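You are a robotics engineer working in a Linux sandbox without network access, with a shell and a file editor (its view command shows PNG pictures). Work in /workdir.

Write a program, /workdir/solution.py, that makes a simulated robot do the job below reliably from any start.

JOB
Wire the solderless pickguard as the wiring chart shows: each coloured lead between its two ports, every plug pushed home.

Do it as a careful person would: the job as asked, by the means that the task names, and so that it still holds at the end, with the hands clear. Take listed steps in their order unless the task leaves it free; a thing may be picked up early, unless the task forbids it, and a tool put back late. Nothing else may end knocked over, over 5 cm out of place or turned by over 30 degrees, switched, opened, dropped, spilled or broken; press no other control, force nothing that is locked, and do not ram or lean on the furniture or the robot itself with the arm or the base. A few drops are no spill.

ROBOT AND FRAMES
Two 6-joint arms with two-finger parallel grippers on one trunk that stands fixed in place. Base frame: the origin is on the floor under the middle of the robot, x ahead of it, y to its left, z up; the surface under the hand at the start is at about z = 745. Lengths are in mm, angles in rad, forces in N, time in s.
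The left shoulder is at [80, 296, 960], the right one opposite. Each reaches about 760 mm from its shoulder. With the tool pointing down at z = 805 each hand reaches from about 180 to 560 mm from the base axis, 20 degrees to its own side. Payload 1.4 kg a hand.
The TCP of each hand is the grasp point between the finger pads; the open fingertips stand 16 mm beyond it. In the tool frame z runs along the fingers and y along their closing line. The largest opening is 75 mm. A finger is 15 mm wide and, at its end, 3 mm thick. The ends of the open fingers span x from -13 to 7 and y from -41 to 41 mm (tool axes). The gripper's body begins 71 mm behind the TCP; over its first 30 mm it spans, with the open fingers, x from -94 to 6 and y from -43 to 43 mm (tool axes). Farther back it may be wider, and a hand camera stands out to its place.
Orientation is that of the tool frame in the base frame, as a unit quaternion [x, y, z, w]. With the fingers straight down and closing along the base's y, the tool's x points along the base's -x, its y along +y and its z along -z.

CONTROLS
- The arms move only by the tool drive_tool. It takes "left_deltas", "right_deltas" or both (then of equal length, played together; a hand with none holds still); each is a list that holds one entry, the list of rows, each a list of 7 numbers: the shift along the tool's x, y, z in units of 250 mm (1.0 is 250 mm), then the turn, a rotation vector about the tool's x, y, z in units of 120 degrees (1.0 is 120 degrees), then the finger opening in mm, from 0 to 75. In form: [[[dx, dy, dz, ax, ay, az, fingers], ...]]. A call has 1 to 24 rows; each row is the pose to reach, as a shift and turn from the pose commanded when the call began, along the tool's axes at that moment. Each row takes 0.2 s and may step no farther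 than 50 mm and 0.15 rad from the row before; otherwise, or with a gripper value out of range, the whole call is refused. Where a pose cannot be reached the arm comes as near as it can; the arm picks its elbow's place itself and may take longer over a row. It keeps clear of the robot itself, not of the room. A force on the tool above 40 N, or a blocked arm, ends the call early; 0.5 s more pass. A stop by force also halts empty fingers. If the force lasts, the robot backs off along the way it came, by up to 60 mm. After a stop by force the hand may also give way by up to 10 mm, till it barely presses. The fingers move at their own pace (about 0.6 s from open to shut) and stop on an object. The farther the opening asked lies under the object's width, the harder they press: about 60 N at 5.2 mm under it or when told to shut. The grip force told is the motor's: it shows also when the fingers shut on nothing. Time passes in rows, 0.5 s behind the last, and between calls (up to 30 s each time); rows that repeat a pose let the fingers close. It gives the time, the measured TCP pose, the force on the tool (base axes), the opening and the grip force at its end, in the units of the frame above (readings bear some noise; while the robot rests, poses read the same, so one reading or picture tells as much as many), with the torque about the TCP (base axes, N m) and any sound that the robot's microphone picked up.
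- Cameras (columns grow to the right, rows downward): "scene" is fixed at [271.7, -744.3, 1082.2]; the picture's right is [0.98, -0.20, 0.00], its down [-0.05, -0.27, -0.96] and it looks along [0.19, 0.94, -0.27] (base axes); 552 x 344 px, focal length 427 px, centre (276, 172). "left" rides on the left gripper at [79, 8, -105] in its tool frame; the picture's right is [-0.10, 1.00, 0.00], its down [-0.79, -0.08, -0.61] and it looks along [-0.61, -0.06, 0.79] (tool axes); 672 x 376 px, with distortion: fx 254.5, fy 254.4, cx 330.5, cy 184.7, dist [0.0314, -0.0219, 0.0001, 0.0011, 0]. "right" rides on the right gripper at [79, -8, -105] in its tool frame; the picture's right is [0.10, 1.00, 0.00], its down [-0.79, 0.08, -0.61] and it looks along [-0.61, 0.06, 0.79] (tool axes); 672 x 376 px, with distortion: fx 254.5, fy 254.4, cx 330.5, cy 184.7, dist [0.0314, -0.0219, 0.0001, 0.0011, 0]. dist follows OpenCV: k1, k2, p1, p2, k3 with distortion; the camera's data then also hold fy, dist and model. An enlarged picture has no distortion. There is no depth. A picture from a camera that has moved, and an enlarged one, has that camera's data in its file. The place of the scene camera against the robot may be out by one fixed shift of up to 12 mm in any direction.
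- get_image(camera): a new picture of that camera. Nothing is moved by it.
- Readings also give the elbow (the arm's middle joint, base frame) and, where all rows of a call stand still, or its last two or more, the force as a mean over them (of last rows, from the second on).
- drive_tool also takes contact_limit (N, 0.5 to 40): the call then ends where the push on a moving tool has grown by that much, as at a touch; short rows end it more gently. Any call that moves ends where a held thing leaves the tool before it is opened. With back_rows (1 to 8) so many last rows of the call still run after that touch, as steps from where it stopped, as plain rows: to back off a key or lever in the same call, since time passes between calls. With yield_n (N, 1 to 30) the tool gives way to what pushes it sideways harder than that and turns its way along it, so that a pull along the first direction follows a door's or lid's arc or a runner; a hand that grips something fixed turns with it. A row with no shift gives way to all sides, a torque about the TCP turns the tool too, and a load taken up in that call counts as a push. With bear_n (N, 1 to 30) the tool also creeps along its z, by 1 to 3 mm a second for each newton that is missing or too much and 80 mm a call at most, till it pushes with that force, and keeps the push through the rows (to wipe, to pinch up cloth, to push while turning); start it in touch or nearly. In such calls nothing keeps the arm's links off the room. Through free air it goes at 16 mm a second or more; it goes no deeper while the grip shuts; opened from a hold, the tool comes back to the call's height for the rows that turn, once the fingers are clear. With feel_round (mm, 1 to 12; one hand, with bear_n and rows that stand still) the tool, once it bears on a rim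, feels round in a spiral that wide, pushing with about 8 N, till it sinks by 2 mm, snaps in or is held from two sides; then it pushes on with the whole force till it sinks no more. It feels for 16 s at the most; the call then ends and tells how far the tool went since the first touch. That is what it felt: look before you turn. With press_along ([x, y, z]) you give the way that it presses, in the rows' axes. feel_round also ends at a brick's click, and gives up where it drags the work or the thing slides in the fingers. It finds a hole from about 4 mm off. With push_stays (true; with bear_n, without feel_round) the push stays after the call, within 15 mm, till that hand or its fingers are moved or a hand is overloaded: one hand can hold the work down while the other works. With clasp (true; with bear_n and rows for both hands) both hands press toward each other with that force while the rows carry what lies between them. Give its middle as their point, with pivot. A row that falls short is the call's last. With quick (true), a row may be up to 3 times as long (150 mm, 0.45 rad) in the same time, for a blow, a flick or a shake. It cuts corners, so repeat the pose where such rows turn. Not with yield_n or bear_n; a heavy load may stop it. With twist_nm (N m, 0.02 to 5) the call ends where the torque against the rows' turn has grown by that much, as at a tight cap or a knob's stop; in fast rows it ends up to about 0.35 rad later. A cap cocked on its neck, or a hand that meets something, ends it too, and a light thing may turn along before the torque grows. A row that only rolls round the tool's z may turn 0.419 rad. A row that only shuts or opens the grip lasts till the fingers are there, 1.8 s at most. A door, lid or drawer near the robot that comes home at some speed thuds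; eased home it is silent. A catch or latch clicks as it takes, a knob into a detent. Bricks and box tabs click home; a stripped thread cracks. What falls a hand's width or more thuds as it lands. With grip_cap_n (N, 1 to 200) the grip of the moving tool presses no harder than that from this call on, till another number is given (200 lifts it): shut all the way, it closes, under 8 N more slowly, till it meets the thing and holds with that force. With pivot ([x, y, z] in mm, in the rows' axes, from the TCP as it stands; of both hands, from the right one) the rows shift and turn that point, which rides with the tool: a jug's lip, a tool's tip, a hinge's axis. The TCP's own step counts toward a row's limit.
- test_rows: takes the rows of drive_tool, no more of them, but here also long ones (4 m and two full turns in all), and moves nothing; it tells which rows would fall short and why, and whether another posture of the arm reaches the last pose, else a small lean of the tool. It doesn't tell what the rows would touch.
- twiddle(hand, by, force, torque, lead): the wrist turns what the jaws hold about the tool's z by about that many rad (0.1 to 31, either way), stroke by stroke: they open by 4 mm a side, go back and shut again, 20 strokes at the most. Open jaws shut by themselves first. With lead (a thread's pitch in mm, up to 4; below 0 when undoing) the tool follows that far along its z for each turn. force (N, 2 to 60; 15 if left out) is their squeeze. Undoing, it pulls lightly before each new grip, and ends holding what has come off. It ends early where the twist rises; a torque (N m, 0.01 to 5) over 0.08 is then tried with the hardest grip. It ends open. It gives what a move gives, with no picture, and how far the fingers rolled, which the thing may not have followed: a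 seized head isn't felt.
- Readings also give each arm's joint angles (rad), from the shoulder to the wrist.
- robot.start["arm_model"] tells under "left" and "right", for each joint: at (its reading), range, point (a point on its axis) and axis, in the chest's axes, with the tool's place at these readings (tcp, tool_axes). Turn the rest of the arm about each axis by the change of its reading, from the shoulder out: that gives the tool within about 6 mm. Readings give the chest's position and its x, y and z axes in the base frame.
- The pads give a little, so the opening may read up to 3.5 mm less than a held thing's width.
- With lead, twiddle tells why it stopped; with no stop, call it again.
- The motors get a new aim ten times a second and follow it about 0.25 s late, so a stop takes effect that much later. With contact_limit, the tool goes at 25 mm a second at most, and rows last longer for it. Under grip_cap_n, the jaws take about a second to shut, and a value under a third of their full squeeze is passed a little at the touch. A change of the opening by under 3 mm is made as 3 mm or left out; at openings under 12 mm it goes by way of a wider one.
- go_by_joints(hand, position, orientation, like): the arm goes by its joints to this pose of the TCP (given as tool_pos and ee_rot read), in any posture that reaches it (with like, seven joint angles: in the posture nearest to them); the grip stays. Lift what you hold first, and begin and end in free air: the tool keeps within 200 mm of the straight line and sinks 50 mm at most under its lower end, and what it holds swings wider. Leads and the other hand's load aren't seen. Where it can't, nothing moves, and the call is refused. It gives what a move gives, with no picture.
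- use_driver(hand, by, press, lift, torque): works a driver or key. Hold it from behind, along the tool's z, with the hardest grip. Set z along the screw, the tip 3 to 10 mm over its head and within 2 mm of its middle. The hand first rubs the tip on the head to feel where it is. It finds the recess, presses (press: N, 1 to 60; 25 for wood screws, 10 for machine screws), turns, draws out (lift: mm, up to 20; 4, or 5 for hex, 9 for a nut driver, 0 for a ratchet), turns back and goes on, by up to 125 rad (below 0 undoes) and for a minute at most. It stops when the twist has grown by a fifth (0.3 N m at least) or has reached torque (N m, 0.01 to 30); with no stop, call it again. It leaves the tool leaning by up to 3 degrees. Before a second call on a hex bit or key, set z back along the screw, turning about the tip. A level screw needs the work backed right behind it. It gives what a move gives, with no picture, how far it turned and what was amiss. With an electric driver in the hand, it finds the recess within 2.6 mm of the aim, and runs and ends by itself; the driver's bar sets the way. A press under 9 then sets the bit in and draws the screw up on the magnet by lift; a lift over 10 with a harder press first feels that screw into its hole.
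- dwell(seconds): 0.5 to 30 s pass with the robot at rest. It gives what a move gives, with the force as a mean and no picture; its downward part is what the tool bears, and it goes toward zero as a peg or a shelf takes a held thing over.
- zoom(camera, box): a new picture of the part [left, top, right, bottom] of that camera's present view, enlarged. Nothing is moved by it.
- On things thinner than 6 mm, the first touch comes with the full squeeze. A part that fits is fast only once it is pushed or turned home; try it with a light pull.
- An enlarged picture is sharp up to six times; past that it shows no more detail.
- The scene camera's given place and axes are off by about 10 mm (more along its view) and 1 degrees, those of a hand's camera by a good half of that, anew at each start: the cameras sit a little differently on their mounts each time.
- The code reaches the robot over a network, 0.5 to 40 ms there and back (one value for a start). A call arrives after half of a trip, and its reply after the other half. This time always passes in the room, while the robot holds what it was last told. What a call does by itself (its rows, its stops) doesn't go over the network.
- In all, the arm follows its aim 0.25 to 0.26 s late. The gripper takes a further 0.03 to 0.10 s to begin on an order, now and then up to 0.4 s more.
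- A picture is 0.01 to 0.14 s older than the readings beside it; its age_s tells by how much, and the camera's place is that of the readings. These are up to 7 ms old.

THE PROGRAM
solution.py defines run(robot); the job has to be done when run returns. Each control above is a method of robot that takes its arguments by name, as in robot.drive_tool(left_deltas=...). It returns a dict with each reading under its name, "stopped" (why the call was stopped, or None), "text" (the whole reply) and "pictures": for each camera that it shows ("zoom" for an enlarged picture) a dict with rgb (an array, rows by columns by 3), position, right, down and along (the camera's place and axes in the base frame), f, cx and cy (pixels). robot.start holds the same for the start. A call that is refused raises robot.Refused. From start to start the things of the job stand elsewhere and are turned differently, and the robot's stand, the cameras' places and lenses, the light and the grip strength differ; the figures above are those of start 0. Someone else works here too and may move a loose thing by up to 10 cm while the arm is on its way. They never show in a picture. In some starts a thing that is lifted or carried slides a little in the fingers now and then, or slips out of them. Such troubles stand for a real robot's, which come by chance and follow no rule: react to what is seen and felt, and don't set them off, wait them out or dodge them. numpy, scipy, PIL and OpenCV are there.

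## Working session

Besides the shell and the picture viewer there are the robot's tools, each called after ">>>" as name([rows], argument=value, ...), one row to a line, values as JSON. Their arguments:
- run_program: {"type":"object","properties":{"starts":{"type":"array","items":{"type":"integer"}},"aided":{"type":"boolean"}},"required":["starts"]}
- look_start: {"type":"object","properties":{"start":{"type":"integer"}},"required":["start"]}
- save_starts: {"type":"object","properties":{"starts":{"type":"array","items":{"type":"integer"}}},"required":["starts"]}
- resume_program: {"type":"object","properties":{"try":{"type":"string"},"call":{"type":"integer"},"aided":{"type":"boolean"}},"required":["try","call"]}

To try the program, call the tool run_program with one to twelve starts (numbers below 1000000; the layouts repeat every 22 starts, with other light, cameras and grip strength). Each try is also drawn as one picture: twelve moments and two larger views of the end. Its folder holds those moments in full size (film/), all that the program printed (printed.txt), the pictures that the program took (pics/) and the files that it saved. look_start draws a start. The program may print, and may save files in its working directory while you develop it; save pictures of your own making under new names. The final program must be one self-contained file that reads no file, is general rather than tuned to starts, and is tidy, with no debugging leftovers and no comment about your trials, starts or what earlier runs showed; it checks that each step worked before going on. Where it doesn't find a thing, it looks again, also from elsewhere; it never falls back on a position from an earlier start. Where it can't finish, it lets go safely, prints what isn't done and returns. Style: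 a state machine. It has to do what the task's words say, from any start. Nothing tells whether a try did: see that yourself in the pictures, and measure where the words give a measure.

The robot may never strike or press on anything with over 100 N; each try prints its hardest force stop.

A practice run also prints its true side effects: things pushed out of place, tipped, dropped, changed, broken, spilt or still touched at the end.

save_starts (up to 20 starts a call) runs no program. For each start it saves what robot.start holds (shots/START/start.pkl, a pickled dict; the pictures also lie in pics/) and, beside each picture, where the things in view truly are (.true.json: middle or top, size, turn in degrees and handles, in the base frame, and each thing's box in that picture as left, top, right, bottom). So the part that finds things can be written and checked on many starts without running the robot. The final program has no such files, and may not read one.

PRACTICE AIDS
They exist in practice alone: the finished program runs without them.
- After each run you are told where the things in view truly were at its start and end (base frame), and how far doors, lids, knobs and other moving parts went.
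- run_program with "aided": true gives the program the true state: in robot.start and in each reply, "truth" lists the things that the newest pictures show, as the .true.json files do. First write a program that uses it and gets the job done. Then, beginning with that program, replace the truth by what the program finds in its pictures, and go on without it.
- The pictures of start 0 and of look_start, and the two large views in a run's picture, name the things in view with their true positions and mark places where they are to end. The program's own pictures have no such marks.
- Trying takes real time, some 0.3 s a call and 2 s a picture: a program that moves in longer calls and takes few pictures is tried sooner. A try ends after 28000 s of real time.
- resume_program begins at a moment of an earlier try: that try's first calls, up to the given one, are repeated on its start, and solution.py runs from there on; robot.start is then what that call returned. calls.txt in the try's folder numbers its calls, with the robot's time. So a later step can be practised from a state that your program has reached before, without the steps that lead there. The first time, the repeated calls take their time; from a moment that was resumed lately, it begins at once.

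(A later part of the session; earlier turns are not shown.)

```bash
cd /workdir; cat dev/pair.py dev/plan.py dev/devlog.py
```

```text
from skills import *

# ---------------------------------------------------------------------------
# Taking both plugs of a lead, one in each hand
# ---------------------------------------------------------------------------

APART = 104.0


def lift_clear(hand, centre=None):
    """Raise the held plug, in an arc about the other end of its cord if that is known, till that end hangs free."""
    start = hand.pose
    boot, lean = apply(start @ hand.hold, BOOT), np.degrees(np.arctan2(start[0, 2], -start[2, 2]))
    if boot[2] > 250:
        return
    centre = boot * (1, 1, 0) + 26 * UP if centre is None else centre
    out, poses = (boot - centre) * (1, 1, 0), []
    for k, (a, radius) in enumerate(((15, 141), (30, 138), (45, 136), (62, 135), (70, 175))):
        place = centre + unit(out) * min(np.linalg.norm(out), radius * np.cos(a * DEGREE))
        place[2] = max(boot[2], centre[2] + radius * np.sin(a * DEGREE))
        poses.append(shift(*(place - boot)) @ blend(start, pointing(start[:3, 3], lean + 15), k / 5))
    hand.go(poses, pace=12)
    hand.go([pointing(poses[-1][:3, 3] + 70 * UP, lean + 27)], pace=20)


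def present(holder, setbacks):
    """Hold the lead high, with the fingers level and the cord leaving toward the other arm; after setbacks, otherwise."""
    s, flip = holder.side, -1 if setbacks % 3 == 2 else 1
    pose = pointing((0, 0, 0), 78) @ turn("z", -78 * s * flip * np.sign(holder.hold[0, 0]))
    back = -(turn("z", -58 * s) @ pose @ holder.hold)[:3, 0]
    heading = -s * np.clip(s * np.degrees(np.arctan2(back[1], back[0])), 0, 64)
    holder.go_base([shift(460, 150 * s, 1320 - 40 * (setbacks % 2)) @ turn("z", heading) @ pose], pace=25)


def hanging_from(holder):
    """The usual frame of the plug that hangs from a held one: its top faces the other arm."""
    boot = apply(holder.pose @ holder.hold, BOOT + (26, 0, -21)) - (CORD - 22) * UP
    top = -(holder.bench.base @ turn("z", 46 * holder.side))[:3, 0]
    return frame(np.c_[UP, np.cross(top, UP), top], boot) @ shift(*-BOOT)


def sight_hanging(hand, plug, usual, lean):
    """Bring the free hand before the hanging plug, and find that. A lead that lay loose may hang in any way."""
    trust = 0.2 if hand.other.square and plug.facing < 0 else 0.05
    for back, reach in ((70, 34), (120, 62)):
        hand.go([usual @ inv(upright_hold(lean)) @ shift(0, 0, -back)], 50, pace=40)
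        seen = sight_loose(hand, plug.colour, usual, reach, 180, trust)
        if seen is not None:
            return seen
    raise Trouble(f"the {plug.colour} plug is not seen hanging from its cord")


def arrangements(hand, hanging):
    """Ways to reach a plug that hangs askew: how good each is, the shift and the turn of the whole lead, and the lean."""
    holder, middle = hand.other, apply(hanging, MIDDLE)
    steps = shift(-50, 40 * hand.side, -90), shift(0, 110 * hand.side, -90)
    for lean in LEANS[::2]:
        poses = [hanging @ inv(upright_hold(lean)) @ shift(0, 0, -back) for back in (0, 70)]
        gap = min(cdist(apply(holder.pose, hand_points(11)), apply(pose, hand_points(40))).min() for pose in poses)
        for step, degrees in product(steps, range(-105, 106, 15)) if gap > 18 else ():
            motion = step @ about(middle, turn("z", degrees))
            room = min(holder.room(motion @ holder.pose), 0.5)
            if room > 0.05:
                room = min(room, *(hand.room(motion @ pose) for pose in poses))
            if room > 0.05:
                yield room + min(gap, 40) / 100 - abs(degrees) / 1000 - abs(lean - 26) / 100, step, motion, lean


def arrange(hand, plug, hanging):
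    """Turn the lead so that the free hand can reach a plug that hangs askew. Gives the plug's frame, and the lean."""
    options = list(arrangements(hand, hanging))
    if not options:
        raise Trouble(f"the {plug.colour} plug hangs out of reach")
    _, step, motion, lean = max(options, key=lambda option: option[0])
    hand.bench.note('arrange', hand, lean=lean, motion=untwist(about(-apply(hanging, MIDDLE), motion)))  # DEV
    go_together({hand.other: [motion @ hand.other.pose], hand: [step @ hand.pose @ shift(0, 0, -40)]}, pace=20)
    hanging = motion @ hanging
    middle, goal = apply(hanging, MIDDLE), hanging @ inv(upright_hold(lean)) @ shift(0, 0, -70)
    way = [blend(hand.pose, goal, share) for share in (0.2, 0.4, 0.6, 0.8)]
    hand.go([*(frame(pose[:3, :3], middle + 110 * unit(pose[:3, 3] - middle)) for pose in way), goal], pace=25)
    seen = sight_loose(hand, plug.colour, hanging, 28, 60, 0.1)
    if seen is None:
        raise Trouble(f"the {plug.colour} plug is lost from sight")
    return seen, lean


def close_in(hand, plug, seen, pose_for, opening):
    """Bring the pads round a free plug by sight; pose_for(frame) gives the tool's pose for that. Gives the plug's frame."""
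    for step in range(8):
        goal = pose_for(seen)
        miss = apply(inv(hand.pose) @ goal, PADS) - PADS
        if (np.abs(miss) < ((2.0, 3.0, 1.3) if step < 4 else (3.5, 5.0, 4.0))).all():
            break
        if step < 2:
            hand.go([goal @ shift(0, 0, -30 * (step == 0))], opening, pace=12)
        else:
            hand.creep(hand.pose @ shift(*miss))
        seen = sight_loose(hand, plug.colour, seen, 10, 40, 0.2)
        if seen is None:
            raise Trouble(f"the {plug.colour} plug is lost from sight")
    return seen


def catch(hand, plug, lean):
    """Grip the plug that hangs from the other hand, from its top."""
    usual = hanging_from(hand.other)
    seen = sight_hanging(hand, plug, usual, lean)
    if angle(seen, usual) > 40:
        seen, lean = arrange(hand, plug, seen)
    seen = close_in(hand, plug, seen, lambda seen: seen @ inv(upright_hold(lean)), 36)
    shut_on(hand, plug, seen, True)
    plug.facing = 1
    hand.close = hand.shot(NOSE_VIEW, 5.5)
    sight_held(hand)


def part_hands(holder, catcher):
    """Take the hands from one above the other to side by side."""
    s, base = holder.side, holder.bench.base
    go_together({holder: [base @ pointing((460, 135 * s, 1220), 65, -25 * s) @ turn("z", 10 * s)],
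                 catcher: [base @ pointing((460, 40 * s, 1160), 85, 40 * s)]})


def bring_down(first, hole):
    """Take both plugs down to the board: the first hand's over the hole, the other's beside it."""
    second = first.other
    pose = lambda hand, place, tilt: shift(*(HOLES[hole] + place)) @ turn("x", -tilt * hand.side) @ inv(hand.hold)
    for swing in np.radians((0, 20, 40)):
        x, y = -APART * np.sin(swing), APART * np.cos(swing) * second.side
        waiting = pose(second, (x, y, 80), 26), pose(second, (x, y, 50), 32)
        if min(map(second.room, waiting)) > 0.08:
            break
    go_together({first: [pose(first, 75 * UP, 12)], second: [waiting[0]]})
    second.fix()
    first.fix()
    go_together({first: [pose(first, 24 * UP, 0)], second: [waiting[1]]})
    first.fix()


def lay_down(hand):
    """Let go of a plug from just above the board, or above the free front of its base if it is held high."""
    place = (hand.pose @ hand.hold)[:3, 3]
    if place[2] > TRAVEL:
        place[:2] = -105, 70 + 45 * hand.side
        hand.go([grasp_pose(place * (1, 1, 0), 40, 250)])
    place[2] = hand.bench.clear_height([place], 30)[0] + NOSE + 6
    hand.go([grasp_pose(place, 20)], pace=15)
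    withdraw(hand)


# ---------------------------------------------------------------------------
# Picking up a plug that lies loose
# ---------------------------------------------------------------------------


def top_grasps(hands, lying):
    """Ways to grip a lying plug from above, across two flat sides: the cost of each, the hand and its pose."""
    middle, points, bench = apply(lying, MIDDLE), hand_points(OPEN + 2), hands[0].bench
    for axis, lean in product((*lying[:3, 1:3].T, *-lying[:3, 1:3].T), (0, 12, 24)):
        yaw = np.degrees(np.arctan2(-axis[0], axis[1]))
        pose = shift(*middle) @ turn("y", -lean) @ pointing((0, 0, 0), 0, yaw) @ shift(0, 0, -12)
        skew, hull = np.degrees(np.arccos(min(1, pose[:3, 1] @ axis))), apply(pose, points)
        lift = max(0, (bench.clear_height(hull, 2) + 1.5 - hull[:, 2]).max())
        pose = shift(0, 0, lift) @ pose
        for hand in hands if skew < 35 and lift < 5 else ():
            room = min(0.3, *(hand.room(pose @ shift(0, 0, -back)) for back in (0, 50)))
            aside = apply(inv(bench.base), middle)[1] * hand.side
            if room > 0.06:
                yield lift + skew / 8 + abs(yaw) / 60 - 5 * room - aside / 200, hand, pose


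def loose_plugs(hand, colour):
    """The frames of the plugs of a colour that lie in the hand's view."""
    hand.fix()
    found = [sight_loose(hand, colour, shift(*(place - MIDDLE)), 14, 180, 0) for place in patches(hand, colour)]
    return [lying for lying in found if lying is not None]


def pick_up(hand, plug, lying, pose):
    """Grip a lying plug, for which a tool pose has been chosen from afar. The hold is a makeshift one."""
    travel(hand, pose @ shift(0, 0, -50), OPEN + 2)
    hand.fix()
    lying = sight_loose(hand, plug.colour, lying, 18, 180, 0.05)
    grasps = [] if lying is None else list(top_grasps([hand], lying))
    if not grasps:
        raise Trouble(f"the {plug.colour} plug cannot be gripped where it lies")
    pose = min(grasps, key=lambda option: option[0] + angle(option[2], pose) / 30)[2]
    pose_for = lambda seen: shift(*(apply(seen, MIDDLE) - apply(lying, MIDDLE))) @ pose
    shut_on(hand, plug, close_in(hand, plug, lying, pose_for, OPEN + 2), False)
from pair import *

# ---------------------------------------------------------------------------
# Planning. Where a hand cannot reach a port, it puts its plug into a free one
# for the time being, and the plugs are then moved on one at a time.
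# ---------------------------------------------------------------------------

CATCH_LEAN = 24


def least_lean(hand, place):
    """The least lean with which a hand works at a place; None if it is out of reach."""
    for lean in LEANS:
        if all(hand.room(shift(5, 0, 0) @ grasp_pose(place, lean, height)) > 0.1 for height in (30, 0)):
            return lean
    return None


def spans(a, b):
    """Whether a cord is long enough for plugs in these two ports."""
    return np.linalg.norm(HOLES[a] - HOLES[b]) < CORD - 30


def in_line(a, b):
    """Whether the cord of a plug in one port is likely to lie on another."""
    x, y, _ = HOLES[b] - HOLES[a]
    return x > 25 and abs(y) < 0.9 * x


def middle_of(colour):
    return sum(HOLES[port] for port in CHART[colour]) / 2


def outward(colour):
    """The side of the board, along its y, on which the slack of a lead is laid."""
    return 1 if middle_of(colour)[1] > 0 else -1


def detours(colour, start, port, fixed):
    """The way to a port for a plug whose partner is seated: over that one, not round its back, and last out with the slack."""
    over = HOLES[fixed] + (8, 0, 50)
    crosses = (start[1] > over[1]) != (HOLES[port][1] > over[1])
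    return [over] * int(crosses) + [over + (0, 100 * outward(colour), 0)] * ({fixed, port} == set(CHART[colour]))


class Planner:
    def __init__(self, bench):
        self.hands, self.to_base = bench.hands, inv(bench.base)
        self.lean = {(hand, port): least_lean(hand, HOLES[port]) for hand in self.hands for port in PORTS}

    @contextmanager
    def reaching(self, hand, port):
        """Where a hand falls short of a port, it has to lean more there, or to leave that port to the other."""
        try:
            yield
        except OutOfReach:
            self.lean[hand, port] = next((lean for lean in LEANS if lean > (self.lean[hand, port] or 99) + 4), None)
            self.walks.cache_clear()
            raise

    def leftward(self, place):
        return apply(self.to_base, place)[1]

    def nearest_hand(self, place):
        """The lean and the hand that best reach a place."""
        options = [(least_lean(hand, place) or 99, hand) for hand in self.hands]
        lean, hand = min(options, key=lambda option: (option[0], -option[1].side * self.leftward(place)))
        if lean not in LEANS:
            raise Trouble("a plug is out of reach")
        return lean, hand

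    def mover(self, a, b):
        """The lean and the hand that take a plug from one port to another; None if neither hand can."""
        options = [(max(self.lean[hand, a], self.lean[hand, b]), hand) for hand in self.hands
                   if self.lean[hand, a] and self.lean[hand, b]]
        side = self.leftward((HOLES[a] + HOLES[b]) / 2)
        return min(options, key=lambda option: (option[0], -option[1].side * side), default=None)

    @lru_cache(None)
    def walks(self, goal, taken):
        """For each pair of ports that a lead's plugs may stand in: the cost of going on to the goal, and the next pair."""
        best, queue = {}, [(0.0, goal, goal), (0.0, goal[::-1], goal)]
        free = [port for port in PORTS if port not in taken]
        movers = {pair: self.mover(*pair) for pair in product(PORTS, PORTS)}
        while queue:
            cost, pair, after = heapq.heappop(queue)
            if pair in best:
                continue
            best[pair] = cost, after
            for k, port in product((0, 1), free):
                moved, fixed = pair[k], pair[1 - k]
                before = (fixed, port) if k else (port, fixed)
                if before not in best and port not in pair and spans(port, fixed) and movers[port, moved]:
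                    crosses = (PORTS[port][1] > PORTS[fixed][1]) != (PORTS[moved][1] > PORTS[fixed][1])
                    risk = 0.6 * crosses + 3 * in_line(fixed, moved) + movers[port, moved][0] / 100
                    heapq.heappush(queue, (cost + 1 + risk, before, pair))
        return best

    def ports_for(self, hand):
        """The ports that a hand can serve, with the plug as it holds it or may catch it, and the lean for each."""
        limit = max(LEANS[0], lean_of(hand.hold) + 3.9) if hand.plug else CATCH_LEAN
        return {port: self.lean[hand, port] for port in PORTS if (self.lean[hand, port] or 99) <= limit}

    def first_ports(self, colour, taken, left, right):
        """The best two ports to put a lead's plugs into first, among those given for each hand."""
        options = [(cost + 0.6 * (PORTS[a][1] < PORTS[b][1]) + (left[a] + right[b]) / 100, (a, b))
                   for (a, b), (cost, _) in self.walks(CHART[colour], taken).items()
                   if a in left and b in right and taken.isdisjoint((a, b))]
        if not options:
            raise Trouble(f"the ports of the {colour} lead are out of reach")
        return min(options)[1]

    def order(self):
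        """Each side of the board from the outside in, so that no slack lies on a free port; the farther side first."""
        last, *others = sorted(CHART, key=lambda colour: abs(middle_of(colour)[1]))
        farther = 1 if self.leftward(np.zeros(3)) > 0 else -1
        return [*sorted(others[::-1], key=lambda colour: outward(colour) != farther), last]


def doubtful(planner, plugs, side):
    """Those plugs on one side of the board that do not show well down in their ports, seen from above."""
    place = np.array([-75, 40 if side > 0 else -90, 170])
    hand = planner.nearest_hand(place * (1, 1, 0.3))[1]
    travel(hand, pointing(place, 15), 75)
    hand.fix()
    for plug in plugs:
        if (HOLES[plug.hole][1] + 30) * side > 0:
            fit = hand.look_closely(apply(inv(hand.pose), HOLES[plug.hole] + 9 * UP), hand.pose @ hand.mount)
            standing = sight_standing(hand, plug, fit.camera)
            if standing is None or standing[2, 3] > PORT_TOP + 0.7:
                yield plug
"""development logging"""
import machine
from machine import *
import pickle,time,traceback
np.set_printoptions(precision=2,suppress=True,linewidth=220)
class Spy:
    def __init__(s,robot): s.r=robot; s.start=robot.start; s.Refused=robot.Refused; s.n=0; s.z=-1; s.last=robot.start
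    def __getattr__(s,k):
        f=getattr(s.r,k)
        def g(**kw):
            r=f(**kw); s.n+=1; s.lastany=r; s.last=r if 't' in r else s.last
            if k=='zoom': s.z+=1; r['pictures']['zoom']['index']=s.z
            return r
        return g
def snapshot(job):
    hs=[{k:(job.bench.plugs.index(v) if k=='plug' and v else v) for k,v in vars(h).items() if k not in('robot','bench','wide','close')} for h in job.hands]
    return dict(hands=hs,base=job.bench.base,plugs=[dict(vars(p)) for p in job.bench.plugs],pivot=job.pivot,colour=job.colour,targets={h.name:t for h,t in job.targets.items()},first=job.first and job.first.name,setbacks=job.setbacks.copy(),lean=job.planner and {(h.name,p):l for (h,p),l in job.planner.lean.items()})
def restore(job,s):
    b=job.bench; b.base=s['base']; b.plugs=[]
    for d in s['plugs']: p=Plug(d['colour'],d['facing'],'NECK'); vars(p).update(d); b.plugs.append(p)
    N={h.name:h for h in job.hands}
    for h,d in zip(job.hands,s['hands']):
        vars(h).update(d); h.plug=None if d['plug'] is None else b.plugs[d['plug']]
    job.pivot,job.colour,job.setbacks=s['pivot'],s['colour'],s['setbacks']; job.targets={N[k]:v for k,v in s['targets'].items()}; job.first=N.get(s['first'])
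    if s['lean']: job.planner=Planner(b); job.planner.lean={(N[h],p):l for (h,p),l in s['lean'].items()}
class Log:
    def __init__(s,spy,hook=None): s.spy=spy; s.ev=[]; s.f=open('notes.txt','w'); s.hook=hook; s.snaps={}; s.t0=time.time(); s.say('start',time.strftime('%H:%M:%S')); s.c0=time.process_time()
    def say(s,*a): print(f"{s.spy.n} t{s.spy.last['t']}",*a,file=s.f,flush=True)
    def __call__(s,kind,hand=None,**k):
        if kind in('state','trouble'):
            job=k['job']; s.snaps[s.spy.n]=pickle.dumps((snapshot(job),k['state'].name if kind=='state' else 'RECOVER'))
            if kind=='state': s.say('=====',k['state'].name,job.colour,list(job.targets.values()),'real %.0f cpu %.0f'%(time.time()-s.t0,time.process_time()-s.c0))
            else: s.say('!!!!! TROUBLE',k['trouble'])
            if s.hook: s.hook(kind,job,k.get('state'))
            return
        e=dict(kind=kind,n=s.spy.n); fit=k.pop('fit',None); plug=k.pop('plug',None)
        if hand is not None: e.update(hand=hand.name,mount=hand.mount,width=hand.width,read=hand.read,joints=hand.joints,pose=hand.pose,plugs=[(p.colour,p.facing,p.hole) for p in hand.bench.plugs])
        if fit is not None: e.update(camera=fit.camera,share=fit.share,count=fit.count,pics=[t.shot.picture.get('index') for t in getattr(fit,'traces',[])])
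        if plug is not None: e['plug']=(plug.colour,plug.facing,plug.hole)
        h=hand.name[0] if hand else ''
        if kind=='drive':
            ex=[l for l in k['reply']['text'].split('\n') if not l.startswith(('left_','right_','chest','t:','left joints','right joints','stops so far'))]
            if ex or k['reply']['stopped']: s.say(h,'drive',ex,k['reply']['stopped'],'F',hand.force,'w',hand.width)
            return
        e.update(k); s.ev.append(e)
        if kind=='fix':
            T=fit.camera@inv(hand.mount); P=k['prior']@inv(hand.mount)
            s.say(h,'  fix',T[:3,3],'jump',T[:3,3]-P[:3,3],'%.1f deg share %.2f'%(angle(T,P),fit.share),fit.count,e['pics'],'w',hand.width)
        elif 'frame' in k:
            F=k['frame']; s.say(h,'   ',kind,e.get('plug',''),F[:3,3],'up',np.degrees(F[:3,2][:2]),'yaw %.0f'%np.degrees(np.arctan2(F[1,0],F[0,0])),'share %.2f'%fit.share,fit.count,e['pics'],*(['merit %.2f'%k['merit'],'off %.0f deg'%angle(inv(fit.camera),k['expected']),(inv(fit.camera)-k['expected'])[:3,3]] if 'merit' in k else []))
        elif kind=='held': H=k['hold']; s.say(h,'    held',H[:3,3],'lean %.1f a %.1f t %.1f score %.2f'%(lean_of(H),k['a'],k['t'],k['sc']),k['pics'])
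        elif fit is not None: s.say(h,kind,fit.camera[:3,3],'share %.2f'%fit.share,fit.count,e['pics'])
        else: s.say(h,'    ',kind,*[f'{a}={np.round(b,2) if isinstance(b,(float,np.ndarray)) else b}' for a,b in k.items() if a!='camera'])
    def save(s): pickle.dump(s.ev,open('log.pkl','wb')); pickle.dump(s.snaps,open('snaps.pkl','wb'))
def launch(robot,hook=None,resume=None,body=None,state=None):
    """resume=(run folder prefix, call number as in notes.txt)"""
    import glob
    spy=Spy(robot); first=None
    if resume:
        snap,first=pickle.loads(pickle.load(open(glob.glob(f'/workdir/runs/{resume[0]}*')[0]+'/snaps.pkl','rb'))[resume[1]])
        spy.start=dict(pickle.load(open('/workdir/shots/0/start.pkl','rb'))); spy.n=resume[1]; spy.last=robot.start if 't' in robot.start else {'t':0}
    job=Job(spy); log=job.bench.note=Log(spy,hook)
    if resume: restore(job,snap); first=State[state or first]; job.calibrate=lambda: first
    try:
        if body: body(job)
        else: job.run()
    except StopIteration: pass
    finally: log.say('END real %.0f cpu %.0f'%(time.time()-log.t0,time.process_time()-log.c0)); log.save()
    return job
def overview(job,y=0,x=-60,z=150,hand=None):
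    hand=hand or job.hands[int(job.planner.leftward((x,y,0))<0)]
    travel(hand,pointing((x,y,z),20),75); s=hand.shot((20,0,90),2); job.bench.note('OVERVIEW',hand,pics=[s.picture['index']])
def scene(job,p,zoom=3):
    c=job.robot.start['pictures']['scene']; bench=job.bench
    d=apply(inv(bench.base),p)-c['position'];u=c['cx']+c['f']*d@c['right']/(d@c['along']);v=c['cy']+c['f']*d@c['down']/(d@c['along']);w,h=276/zoom,172/zoom
    u=np.clip(u,w,552-w);v=np.clip(v,h,344-h)
    r=job.robot.zoom(camera='scene',box=[int(u-w),int(v-h),int(u+w),int(v+h)]); bench.note.say('SCENE',r['pictures']['zoom']['index']); return r
```

>>> run_program(starts=[21,14,17,26,32,41,31,24,37,27,25,23])

```text
start 21: the program ran to its end; ended at 922 s after 714 calls; force stops 1, the hardest at 40 N; side effects: none; picture: runs/031_start21/film.png
truly, at the start (base frame, mm): white lead middle [420.0, 176.0, 759.0]; white plug middle [340.0, 176.0, 758.0], turned 0.0 degrees; white plug middle [500.0, 176.0, 758.0], turned 180.0 degrees; yellow lead middle [420.0, 100.0, 759.0]; yellow plug middle [340.0, 100.0, 758.0], turned 0.0 degrees; yellow plug middle [500.0, 100.0, 758.0], turned 180.0 degrees; red lead middle [420.0, 214.0, 759.0]; red plug middle [340.0, 214.0, 758.0], turned 0.0 degrees; red plug middle [500.0, 214.0, 758.0], turned 180.0 degrees; blue lead middle [420.0, 138.0, 759.0]; blue plug middle [340.0, 138.0, 758.0], turned 0.0 degrees; blue plug middle [500.0, 138.0, 758.0], turned 180.0 degrees; green lead middle [420.0, -386.0, 759.0]; green plug middle [340.0, -386.0, 758.0], turned 0.0 degrees; green plug middle [500.0, -386.0, 758.0], turned 180.0 degrees; orange lead middle [420.0, -310.0, 759.0]
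truly, at the end (base frame, mm): white lead middle [439.0, 6.0, 796.0]; white plug middle [383.0, -6.0, 801.0], turned 0.0 degrees; white plug middle [440.0, -15.0, 801.0], turned 1.0 degrees; yellow lead middle [445.0, -40.0, 801.0]; yellow plug middle [383.0, -34.0, 801.0], turned 0.0 degrees; yellow plug middle [440.0, -73.0, 801.0], turned 1.0 degrees; red lead middle [445.0, -87.0, 807.0]; red plug middle [383.0, -62.0, 801.0], turned 0.0 degrees; red plug middle [440.0, -131.0, 801.0], turned 0.0 degrees; blue lead middle [420.0, -126.0, 798.0]; blue plug middle [383.0, -90.0, 801.0], turned 0.0 degrees; blue plug middle [400.0, -129.0, 801.0], turned 0.0 degrees; green lead middle [395.0, -178.0, 793.0]; green plug middle [363.0, -186.0, 801.0], turned 1.0 degrees; green plug middle [367.0, -143.0, 801.0], turned 0.0 degrees; orange lead middle [365.0, -202.0, 800.0]
SEAT: stopped in row 2 (left hand): the force on the tool passed its limit at 40 N (the readings are from after the stop); the commanded pose is now the measured one
All leads are wired and pushed home.

start 14: the program ran to its end; ended at 973 s after 811 calls; force stops 0; side effects: none; picture: runs/031_start14/film.png
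truly, at the start (base frame, mm): white lead middle [470.0, 226.0, 759.0]; white plug middle [390.0, 226.0, 758.0], turned 0.0 degrees; white plug middle [550.0, 226.0, 758.0], turned 180.0 degrees; yellow lead middle [470.0, 150.0, 759.0]; yellow plug middle [390.0, 150.0, 758.0], turned 0.0 degrees; yellow plug middle [550.0, 150.0, 758.0], turned 180.0 degrees; red lead middle [470.0, 264.0, 759.0]; red plug middle [390.0, 264.0, 758.0], turned 0.0 degrees; red plug middle [550.0, 264.0, 758.0], turned 180.0 degrees; blue lead middle [470.0, 188.0, 759.0]; blue plug middle [390.0, 188.0, 758.0], turned 0.0 degrees; blue plug middle [550.0, 188.0, 758.0], turned 180.0 degrees; green lead middle [470.0, -336.0, 759.0]; green plug middle [390.0, -336.0, 758.0], turned 0.0 degrees; green plug middle [550.0, -336.0, 758.0], turned 180.0 degrees; orange lead middle [470.0, -260.0, 759.0]
truly, at the end (base frame, mm): white lead middle [490.0, 56.0, 796.0]; white plug middle [433.0, 44.0, 801.0], turned 1.0 degrees; white plug middle [490.0, 35.0, 801.0], turned 1.0 degrees; yellow lead middle [495.0, 11.0, 809.0]; yellow plug middle [433.0, 16.0, 801.0], turned 0.0 degrees; yellow plug middle [490.0, -23.0, 801.0], turned 0.0 degrees; red lead middle [495.0, -36.0, 807.0]; red plug middle [433.0, -12.0, 801.0], turned 0.0 degrees; red plug middle [490.0, -81.0, 801.0], turned 1.0 degrees; blue lead middle [470.0, -76.0, 798.0]; blue plug middle [433.0, -40.0, 801.0], turned 0.0 degrees; blue plug middle [450.0, -79.0, 801.0], turned 1.0 degrees; green lead middle [450.0, -123.0, 800.0]; green plug middle [413.0, -137.0, 801.0], turned 0.0 degrees; green plug middle [417.0, -93.0, 801.0], turned 0.0 degrees; orange lead middle [415.0, -151.0, 805.0]
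Not done: the green plug in TREBLE IN may not be home.

start 17: the program ran to its end; ended at 725 s after 590 calls; force stops 0; side effects: none; picture: runs/031_start17/film.png
truly, at the start (base frame, mm): white lead middle [370.0, 276.0, 759.0]; white plug middle [290.0, 276.0, 758.0], turned 0.0 degrees; white plug middle [450.0, 276.0, 758.0], turned 180.0 degrees; yellow lead middle [370.0, 200.0, 759.0]; yellow plug middle [290.0, 200.0, 758.0], turned 0.0 degrees; yellow plug middle [450.0, 200.0, 758.0], turned 180.0 degrees; red lead middle [370.0, 314.0, 759.0]; red plug middle [290.0, 314.0, 758.0], turned 0.0 degrees; red plug middle [450.0, 314.0, 758.0], turned 180.0 degrees; blue lead middle [370.0, 238.0, 759.0]; blue plug middle [290.0, 238.0, 758.0], turned 0.0 degrees; blue plug middle [450.0, 238.0, 758.0], turned 180.0 degrees; green lead middle [370.0, -286.0, 759.0]; green plug middle [290.0, -286.0, 758.0], turned 0.0 degrees; green plug middle [450.0, -286.0, 758.0], turned 180.0 degrees; orange lead middle [370.0, -210.0, 759.0]
truly, at the end (base frame, mm): white lead middle [390.0, 106.0, 796.0]; white plug middle [333.0, 94.0, 801.0], turned 0.0 degrees; white plug middle [390.0, 85.0, 801.0], turned 1.0 degrees; yellow lead middle [395.0, 60.0, 801.0]; yellow plug middle [333.0, 66.0, 801.0], turned 0.0 degrees; yellow plug middle [390.0, 27.0, 801.0], turned 1.0 degrees; red lead middle [395.0, 14.0, 807.0]; red plug middle [333.0, 38.0, 801.0], turned 0.0 degrees; red plug middle [390.0, -31.0, 801.0], turned 0.0 degrees; blue lead middle [370.0, -26.0, 798.0]; blue plug middle [333.0, 10.0, 801.0], turned 0.0 degrees; blue plug middle [350.0, -29.0, 801.0], turned 1.0 degrees; green lead middle [343.0, -77.0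, 791.0]; green plug middle [313.0, -86.0, 801.0], turned 1.0 degrees; green plug middle [317.0, -43.0, 801.0], turned 0.0 degrees; orange lead middle [322.0, -135.0, 793.0]
LOWER: the left camera does not recognise the board
LOWER: the left camera does not recognise the board
SEAT: the left hand cannot reach where it is to go
LOWER: the left camera does not recognise the board
All leads are wired and pushed home.

start 26: the program ran to its end; ended at 527 s after 372 calls; force stops 0; side effects: lm orange lead b is still touched; lm orange lead is still touched; picture: runs/031_start26/film.png
truly, at the start (base frame, mm): white lead middle [470.0, 176.0, 759.0]; white plug middle [390.0, 176.0, 758.0], turned 0.0 degrees; white plug middle [550.0, 176.0, 758.0], turned 180.0 degrees; yellow lead middle [470.0, 100.0, 759.0]; yellow plug middle [390.0, 100.0, 758.0], turned 0.0 degrees; yellow plug middle [550.0, 100.0, 758.0], turned 180.0 degrees; red lead middle [470.0, 214.0, 759.0]; red plug middle [390.0, 214.0, 758.0], turned 0.0 degrees; red plug middle [550.0, 214.0, 758.0], turned 180.0 degrees; blue lead middle [470.0, 138.0, 759.0]; blue plug middle [390.0, 138.0, 758.0], turned 0.0 degrees; blue plug middle [550.0, 138.0, 758.0], turned 180.0 degrees; green lead middle [470.0, -386.0, 759.0]; green plug middle [390.0, -386.0, 758.0], turned 0.0 degrees; green plug middle [550.0, -386.0, 758.0], turned 180.0 degrees; orange lead middle [470.0, -310.0, 759.0]
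truly, at the end (base frame, mm): white lead middle [470.0, 176.0, 759.0]; white plug middle [390.0, 176.0, 758.0], turned 0.0 degrees; white plug middle [550.0, 176.0, 758.0], turned 180.0 degrees; yellow lead middle [470.0, 100.0, 759.0]; yellow plug middle [390.0, 100.0, 758.0], turned 0.0 degrees; yellow plug middle [550.0, 100.0, 758.0], turned 180.0 degrees; red lead middle [470.0, 214.0, 759.0]; red plug middle [390.0, 214.0, 758.0], turned 0.0 degrees; red plug middle [550.0, 214.0, 758.0], turned 180.0 degrees; blue lead middle [470.0, 138.0, 759.0]; blue plug middle [390.0, 138.0, 758.0], turned 0.0 degrees; blue plug middle [550.0, 138.0, 758.0], turned 180.0 degrees; green lead middle [470.0, -386.0, 759.0]; green plug middle [390.0, -386.0, 758.0], turned 0.0 degrees; green plug middle [550.0, -386.0, 758.0], turned 180.0 degrees; orange lead middle [497.0, -143.0, 1302.0]
the orange plug is not in BASS
CATCH: the orange plug hangs out of reach
CATCH: the orange plug hangs out of reach
CATCH: the orange plug hangs out of reach
CATCH: the orange plug hangs out of reach
CATCH: the orange plug hangs out of reach
CATCH: the orange plug hangs out of reach
CATCH: the orange plug hangs out of reach

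start 32: the program ran to its end; ended at 840 s after 653 calls; force stops 0; side effects: none; picture: runs/031_start32/film.png
truly, at the start (base frame, mm): white lead middle [470.0, 326.0, 759.0]; white plug middle [390.0, 326.0, 758.0], turned 0.0 degrees; white plug middle [550.0, 326.0, 758.0], turned 180.0 degrees; yellow lead middle [470.0, 250.0, 759.0]; yellow plug middle [390.0, 250.0, 758.0], turned 0.0 degrees; yellow plug middle [550.0, 250.0, 758.0], turned 180.0 degrees; red lead middle [470.0, 364.0, 759.0]; red plug middle [390.0, 364.0, 758.0], turned 0.0 degrees; red plug middle [550.0, 364.0, 758.0], turned 180.0 degrees; blue lead middle [470.0, 288.0, 759.0]; blue plug middle [390.0, 288.0, 758.0], turned 0.0 degrees; blue plug middle [550.0, 288.0, 758.0], turned 180.0 degrees; green lead middle [470.0, -236.0, 759.0]; green plug middle [390.0, -236.0, 758.0], turned 0.0 degrees; green plug middle [550.0, -236.0, 758.0], turned 180.0 degrees; orange lead middle [470.0, -160.0, 759.0]
truly, at the end (base frame, mm): white lead middle [491.0, 131.0, 818.0]; white plug middle [490.0, 135.0, 801.0], turned 0.0 degrees; white plug middle [433.0, 144.0, 801.0], turned 1.0 degrees; yellow lead middle [483.0, 84.0, 812.0]; yellow plug middle [490.0, 77.0, 801.0], turned 0.0 degrees; yellow plug middle [433.0, 116.0, 801.0], turned 0.0 degrees; red lead middle [494.0, 64.0, 802.0]; red plug middle [433.0, 88.0, 801.0], turned 0.0 degrees; red plug middle [490.0, 19.0, 801.0], turned 1.0 degrees; blue lead middle [470.0, 24.0, 798.0]; blue plug middle [433.0, 60.0, 801.0], turned 0.0 degrees; blue plug middle [450.0, 21.0, 801.0], turned 1.0 degrees; green lead middle [443.0, -27.0, 791.0]; green plug middle [413.0, -36.0, 801.0], turned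 1.0 degrees; green plug middle [417.0, 7.0, 801.0], turned 0.0 degrees; orange lead middle [422.0, -86.0, 794.0]
All leads are wired and pushed home.

start 41: the program ran to its end; ended at 808 s after 614 calls; force stops 0; side effects: none; picture: runs/031_start41/film.png
truly, at the start (base frame, mm): white lead middle [420.0, 376.0, 759.0]; white plug middle [340.0, 376.0, 758.0], turned 0.0 degrees; white plug middle [500.0, 376.0, 758.0], turned 180.0 degrees; yellow lead middle [420.0, 300.0, 759.0]; yellow plug middle [340.0, 300.0, 758.0], turned 0.0 degrees; yellow plug middle [500.0, 300.0, 758.0], turned 180.0 degrees; red lead middle [420.0, 414.0, 759.0]; red plug middle [340.0, 414.0, 758.0], turned 0.0 degrees; red plug middle [500.0, 414.0, 758.0], turned 180.0 degrees; blue lead middle [420.0, 338.0, 759.0]; blue plug middle [340.0, 338.0, 758.0], turned 0.0 degrees; blue plug middle [500.0, 338.0, 758.0], turned 180.0 degrees; green lead middle [420.0, -186.0, 759.0]; green plug middle [340.0, -186.0, 758.0], turned 0.0 degrees; green plug middle [500.0, -186.0, 758.0], turned 180.0 degrees; orange lead middle [420.0, -110.0, 759.0]
truly, at the end (base frame, mm): white lead middle [442.0, 184.0, 817.0]; white plug middle [440.0, 185.0, 801.0], turned 0.0 degrees; white plug middle [383.0, 194.0, 801.0], turned 1.0 degrees; yellow lead middle [433.0, 134.0, 812.0]; yellow plug middle [440.0, 127.0, 801.0], turned 1.0 degrees; yellow plug middle [383.0, 166.0, 801.0], turned 1.0 degrees; red lead middle [444.0, 114.0, 802.0]; red plug middle [383.0, 138.0, 801.0], turned 0.0 degrees; red plug middle [440.0, 69.0, 801.0], turned 1.0 degrees; blue lead middle [420.0, 74.0, 798.0]; blue plug middle [383.0, 110.0, 801.0], turned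 0.0 degrees; blue plug middle [400.0, 71.0, 801.0], turned 1.0 degrees; green lead middle [393.0, 23.0, 791.0]; green plug middle [363.0, 14.0, 801.0], turned 1.0 degrees; green plug middle [367.0, 57.0, 801.0], turned 1.0 degrees; orange lead middle [372.0, -36.0, 794.0]
All leads are wired and pushed home.

start 31: the program ran to its end; ended at 980 s after 773 calls; force stops 3, the hardest at 40 N; side effects: none; picture: runs/031_start31/film.png
truly, at the start (base frame, mm): white lead middle [470.0, 276.0, 759.0]; white plug middle [390.0, 276.0, 758.0], turned 0.0 degrees; white plug middle [550.0, 276.0, 758.0], turned 180.0 degrees; yellow lead middle [470.0, 200.0, 759.0]; yellow plug middle [390.0, 200.0, 758.0], turned 0.0 degrees; yellow plug middle [550.0, 200.0, 758.0], turned 180.0 degrees; red lead middle [470.0, 314.0, 759.0]; red plug middle [550.0, 314.0, 758.0], turned 180.0 degrees; blue lead middle [470.0, 238.0, 759.0]; blue plug middle [390.0, 238.0, 758.0], turned 0.0 degrees; blue plug middle [550.0, 238.0, 758.0], turned 180.0 degrees; green lead middle [470.0, -286.0, 759.0]; green plug middle [390.0, -286.0, 758.0], turned 0.0 degrees; green plug middle [550.0, -286.0, 758.0], turned 180.0 degrees; orange lead middle [470.0, -210.0, 759.0]; orange plug middle [390.0, -210.0, 758.0], turned 0.0 degrees
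truly, at the end (base frame, mm): white lead middle [484.0, 69.0, 801.0]; white plug middle [490.0, 85.0, 801.0], turned 0.0 degrees; white plug middle [433.0, 94.0, 801.0], turned 1.0 degrees; yellow lead middle [492.0, 64.0, 807.0]; yellow plug middle [433.0, 66.0, 801.0], turned 0.0 degrees; yellow plug middle [490.0, 27.0, 801.0], turned 2.0 degrees; red lead middle [495.0, 15.0, 806.0]; red plug middle [433.0, 38.0, 801.0], turned 0.0 degrees; red plug middle [490.0, -31.0, 801.0], turned 0.0 degrees; blue lead middle [470.0, -26.0, 798.0]; blue plug middle [433.0, 10.0, 801.0], turned 0.0 degrees; blue plug middle [450.0, -29.0, 801.0], turned 1.0 degrees; green lead middle [443.0, -77.0, 791.0]; green plug middle [413.0, -86.0, 801.0], turned 1.0 degrees; green plug middle [417.0, -43.0, 801.0], turned 1.0 degrees; orange lead middle [422.0, -136.0, 793.0]
SEAT: stopped in row 3 (left hand): the force on the tool passed its limit at 40 N (the readings are from after the stop); the commanded pose is now the measured one
SEAT: stopped in row 3 (left hand): the force on the tool passed its limit at 40 N (the readings are from after the stop); the commanded pose is now the measured one
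SEAT: stopped in row 2 (left hand): the force on the tool passed its limit at 40 N (the readings are from after the stop); the commanded pose is now the measured one
All leads are wired and pushed home.

start 24: the program ran to its end; ended at 756 s after 594 calls; force stops 0; side effects: none; picture: runs/031_start24/film.png
truly, at the start (base frame, mm): white lead middle [420.0, 326.0, 759.0]; white plug middle [340.0, 326.0, 758.0], turned 0.0 degrees; white plug middle [500.0, 326.0, 758.0], turned 180.0 degrees; yellow lead middle [420.0, 250.0, 759.0]; yellow plug middle [340.0, 250.0, 758.0], turned 0.0 degrees; yellow plug middle [500.0, 250.0, 758.0], turned 180.0 degrees; red lead middle [420.0, 364.0, 759.0]; red plug middle [340.0, 364.0, 758.0], turned 0.0 degrees; red plug middle [500.0, 364.0, 758.0], turned 180.0 degrees; blue lead middle [420.0, 288.0, 759.0]; blue plug middle [340.0, 288.0, 758.0], turned 0.0 degrees; blue plug middle [500.0, 288.0, 758.0], turned 180.0 degrees; green lead middle [420.0, -236.0, 759.0]; green plug middle [340.0, -236.0, 758.0], turned 0.0 degrees; green plug middle [500.0, -236.0, 758.0], turned 180.0 degrees; orange lead middle [420.0, -160.0, 759.0]
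truly, at the end (base frame, mm): white lead middle [441.0, 132.0, 816.0]; white plug middle [440.0, 135.0, 801.0], turned 0.0 degrees; white plug middle [383.0, 144.0, 801.0], turned 1.0 degrees; yellow lead middle [440.0, 116.0, 807.0]; yellow plug middle [383.0, 116.0, 801.0], turned 0.0 degrees; yellow plug middle [440.0, 77.0, 801.0], turned 1.0 degrees; red lead middle [445.0, 64.0, 807.0]; red plug middle [383.0, 88.0, 801.0], turned 0.0 degrees; red plug middle [440.0, 19.0, 801.0], turned 1.0 degrees; blue lead middle [420.0, 24.0, 798.0]; blue plug middle [383.0, 60.0, 801.0], turned 0.0 degrees; blue plug middle [400.0, 21.0, 801.0], turned 1.0 degrees; green lead middle [393.0, -27.0, 791.0]; green plug middle [363.0, -36.0, 801.0], turned 1.0 degrees; green plug middle [367.0, 7.0, 801.0], turned 0.0 degrees; orange lead middle [371.0, -86.0, 794.0]
All leads are wired and pushed home.

start 37: the program ran to its end; ended at 785 s after 617 calls; force stops 1, the hardest at 40 N; side effects: none; picture: runs/031_start37/film.png
truly, at the start (base frame, mm): white lead middle [370.0, 226.0, 759.0]; white plug middle [290.0, 226.0, 758.0], turned 0.0 degrees; white plug middle [450.0, 226.0, 758.0], turned 180.0 degrees; yellow lead middle [370.0, 150.0, 759.0]; yellow plug middle [290.0, 150.0, 758.0], turned 0.0 degrees; yellow plug middle [450.0, 150.0, 758.0], turned 180.0 degrees; red lead middle [370.0, 264.0, 759.0]; red plug middle [290.0, 264.0, 758.0], turned 0.0 degrees; red plug middle [450.0, 264.0, 758.0], turned 180.0 degrees; blue lead middle [370.0, 188.0, 759.0]; blue plug middle [290.0, 188.0, 758.0], turned 0.0 degrees; blue plug middle [450.0, 188.0, 758.0], turned 180.0 degrees; green lead middle [370.0, -336.0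, 759.0]; green plug middle [290.0, -336.0, 758.0], turned 0.0 degrees; green plug middle [450.0, -336.0, 758.0], turned 180.0 degrees; orange lead middle [370.0, -260.0, 759.0]
truly, at the end (base frame, mm): white lead middle [390.0, 55.0, 795.0]; white plug middle [333.0, 44.0, 801.0], turned 0.0 degrees; white plug middle [390.0, 35.0, 801.0], turned 0.0 degrees; yellow lead middle [395.0, 10.0, 801.0]; yellow plug middle [333.0, 16.0, 801.0], turned 0.0 degrees; yellow plug middle [390.0, -23.0, 801.0], turned 1.0 degrees; red lead middle [395.0, -36.0, 807.0]; red plug middle [333.0, -12.0, 801.0], turned 0.0 degrees; red plug middle [390.0, -81.0, 801.0], turned 0.0 degrees; blue lead middle [370.0, -76.0, 798.0]; blue plug middle [333.0, -40.0, 801.0], turned 1.0 degrees; blue plug middle [350.0, -79.0, 801.0], turned 1.0 degrees; green lead middle [344.0, -127.0, 791.0]; green plug middle [313.0, -136.0, 801.0], turned 1.0 degrees; green plug middle [317.0, -93.0, 801.0], turned 0.0 degrees; orange lead middle [322.0, -186.0, 794.0]
SEAT: stopped in row 2 (left hand): the force on the tool passed its limit at 40 N (the readings are from after the stop); the commanded pose is now the measured one
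All leads are wired and pushed home.

start 27: the program ran to its end; ended at 1011 s after 796 calls; force stops 1, the hardest at 40 N; side effects: none; picture: runs/031_start27/film.png
truly, at the start (base frame, mm): white lead middle [420.0, 176.0, 759.0]; white plug middle [340.0, 176.0, 758.0], turned 0.0 degrees; white plug middle [500.0, 176.0, 758.0], turned 180.0 degrees; yellow lead middle [420.0, 100.0, 759.0]; yellow plug middle [340.0, 100.0, 758.0], turned 0.0 degrees; yellow plug middle [500.0, 100.0, 758.0], turned 180.0 degrees; red lead middle [420.0, 214.0, 759.0]; red plug middle [340.0, 214.0, 758.0], turned 0.0 degrees; red plug middle [500.0, 214.0, 758.0], turned 180.0 degrees; blue lead middle [420.0, 138.0, 759.0]; blue plug middle [340.0, 138.0, 758.0], turned 0.0 degrees; blue plug middle [500.0, 138.0, 758.0], turned 180.0 degrees; green lead middle [420.0, -386.0, 759.0]; green plug middle [340.0, -386.0, 758.0], turned 0.0 degrees; green plug middle [500.0, -386.0, 758.0], turned 180.0 degrees; orange lead middle [420.0, -310.0, 759.0]
truly, at the end (base frame, mm): white lead middle [439.0, 7.0, 795.0]; white plug middle [383.0, -6.0, 801.0], turned 0.0 degrees; white plug middle [440.0, -15.0, 801.0], turned 1.0 degrees; yellow lead middle [446.0, -40.0, 802.0]; yellow plug middle [383.0, -34.0, 801.0], turned 0.0 degrees; yellow plug middle [440.0, -73.0, 801.0], turned 0.0 degrees; red lead middle [445.0, -86.0, 806.0]; red plug middle [383.0, -62.0, 801.0], turned 0.0 degrees; red plug middle [440.0, -131.0, 801.0], turned 0.0 degrees; blue lead middle [420.0, -126.0, 798.0]; blue plug middle [383.0, -90.0, 801.0], turned 0.0 degrees; blue plug middle [400.0, -129.0, 801.0], turned 1.0 degrees; green lead middle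 [399.0, -175.0, 801.0]; green plug middle [363.0, -186.0, 801.0], turned 1.0 degrees; green plug middle [367.0, -143.0, 801.0], turned 0.0 degrees; orange lead middle [371.0, -206.0, 802.0]
SEAT: stopped in row 2 (left hand): the force on the tool passed its limit at 40 N (the readings are from after the stop); the commanded pose is now the measured one
All leads are wired and pushed home.

start 25: the program ran to its end; ended at 917 s after 758 calls; force stops 0; side effects: none; picture: runs/031_start25/film.png
truly, at the start (base frame, mm): white lead middle [470.0, 326.0, 759.0]; white plug middle [390.0, 326.0, 758.0], turned 0.0 degrees; white plug middle [550.0, 326.0, 758.0], turned 180.0 degrees; yellow lead middle [470.0, 250.0, 759.0]; yellow plug middle [390.0, 250.0, 758.0], turned 0.0 degrees; yellow plug middle [550.0, 250.0, 758.0], turned 180.0 degrees; red lead middle [470.0, 364.0, 759.0]; red plug middle [390.0, 364.0, 758.0], turned 0.0 degrees; red plug middle [550.0, 364.0, 758.0], turned 180.0 degrees; blue lead middle [470.0, 288.0, 759.0]; blue plug middle [390.0, 288.0, 758.0], turned 0.0 degrees; blue plug middle [550.0, 288.0, 758.0], turned 180.0 degrees; green lead middle [470.0, -236.0, 759.0]; green plug middle [390.0, -236.0, 758.0], turned 0.0 degrees; green plug middle [550.0, -236.0, 758.0], turned 180.0 degrees; orange lead middle [470.0, -160.0, 759.0]
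truly, at the end (base frame, mm): white lead middle [491.0, 131.0, 818.0]; white plug middle [490.0, 135.0, 801.0], turned 0.0 degrees; white plug middle [433.0, 144.0, 801.0], turned 0.0 degrees; yellow lead middle [483.0, 84.0, 812.0]; yellow plug middle [490.0, 77.0, 801.0], turned 0.0 degrees; yellow plug middle [433.0, 116.0, 801.0], turned 0.0 degrees; red lead middle [494.0, 65.0, 802.0]; red plug middle [433.0, 88.0, 801.0], turned 0.0 degrees; red plug middle [490.0, 19.0, 801.0], turned 0.0 degrees; blue lead middle [470.0, 24.0, 798.0]; blue plug middle [433.0, 60.0, 801.0], turned 0.0 degrees; blue plug middle [450.0, 21.0, 801.0], turned 1.0 degrees; green lead middle [443.0, -27.0, 791.0]; green plug middle [413.0, -36.0, 801.0], turned 1.0 degrees; green plug middle [417.0, 7.0, 801.0], turned 0.0 degrees; orange lead middle [422.0, -86.0, 794.0]
All leads are wired and pushed home.

start 23: the program ran to its end; ended at 782 s after 612 calls; force stops 0; side effects: none; picture: runs/031_start23/film.png
truly, at the start (base frame, mm): white lead middle [470.0, 276.0, 759.0]; white plug middle [390.0, 276.0, 758.0], turned 0.0 degrees; white plug middle [550.0, 276.0, 758.0], turned -180.0 degrees; yellow lead middle [470.0, 200.0, 759.0]; yellow plug middle [390.0, 200.0, 758.0], turned 0.0 degrees; yellow plug middle [550.0, 200.0, 758.0], turned -180.0 degrees; red lead middle [470.0, 314.0, 759.0]; red plug middle [390.0, 314.0, 758.0], turned 0.0 degrees; red plug middle [550.0, 314.0, 758.0], turned -180.0 degrees; blue lead middle [470.0, 238.0, 759.0]; blue plug middle [390.0, 238.0, 758.0], turned 0.0 degrees; blue plug middle [550.0, 238.0, 758.0], turned -180.0 degrees; green lead middle [470.0, -286.0, 759.0]; green plug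 middle [390.0, -286.0, 758.0], turned 0.0 degrees; green plug middle [550.0, -286.0, 758.0], turned -180.0 degrees; orange lead middle [470.0, -210.0, 759.0]
truly, at the end (base frame, mm): white lead middle [485.0, 69.0, 804.0]; white plug middle [490.0, 85.0, 801.0], turned 0.0 degrees; white plug middle [433.0, 94.0, 801.0], turned 1.0 degrees; yellow lead middle [490.0, 66.0, 807.0]; yellow plug middle [433.0, 66.0, 801.0], turned 1.0 degrees; yellow plug middle [490.0, 27.0, 801.0], turned 1.0 degrees; red lead middle [495.0, 14.0, 807.0]; red plug middle [433.0, 38.0, 801.0], turned 0.0 degrees; red plug middle [490.0, -31.0, 801.0], turned 1.0 degrees; blue lead middle [470.0, -26.0, 798.0]; blue plug middle [433.0, 10.0, 801.0], turned 0.0 degrees; blue plug middle [450.0, -29.0, 801.0], turned 1.0 degrees; green lead middle [444.0, -77.0, 791.0]; green plug middle [413.0, -86.0, 801.0], turned 1.0 degrees; green plug middle [417.0, -43.0, 801.0], turned 0.0 degrees; orange lead middle [421.0, -136.0, 794.0]
All leads are wired and pushed home.
```

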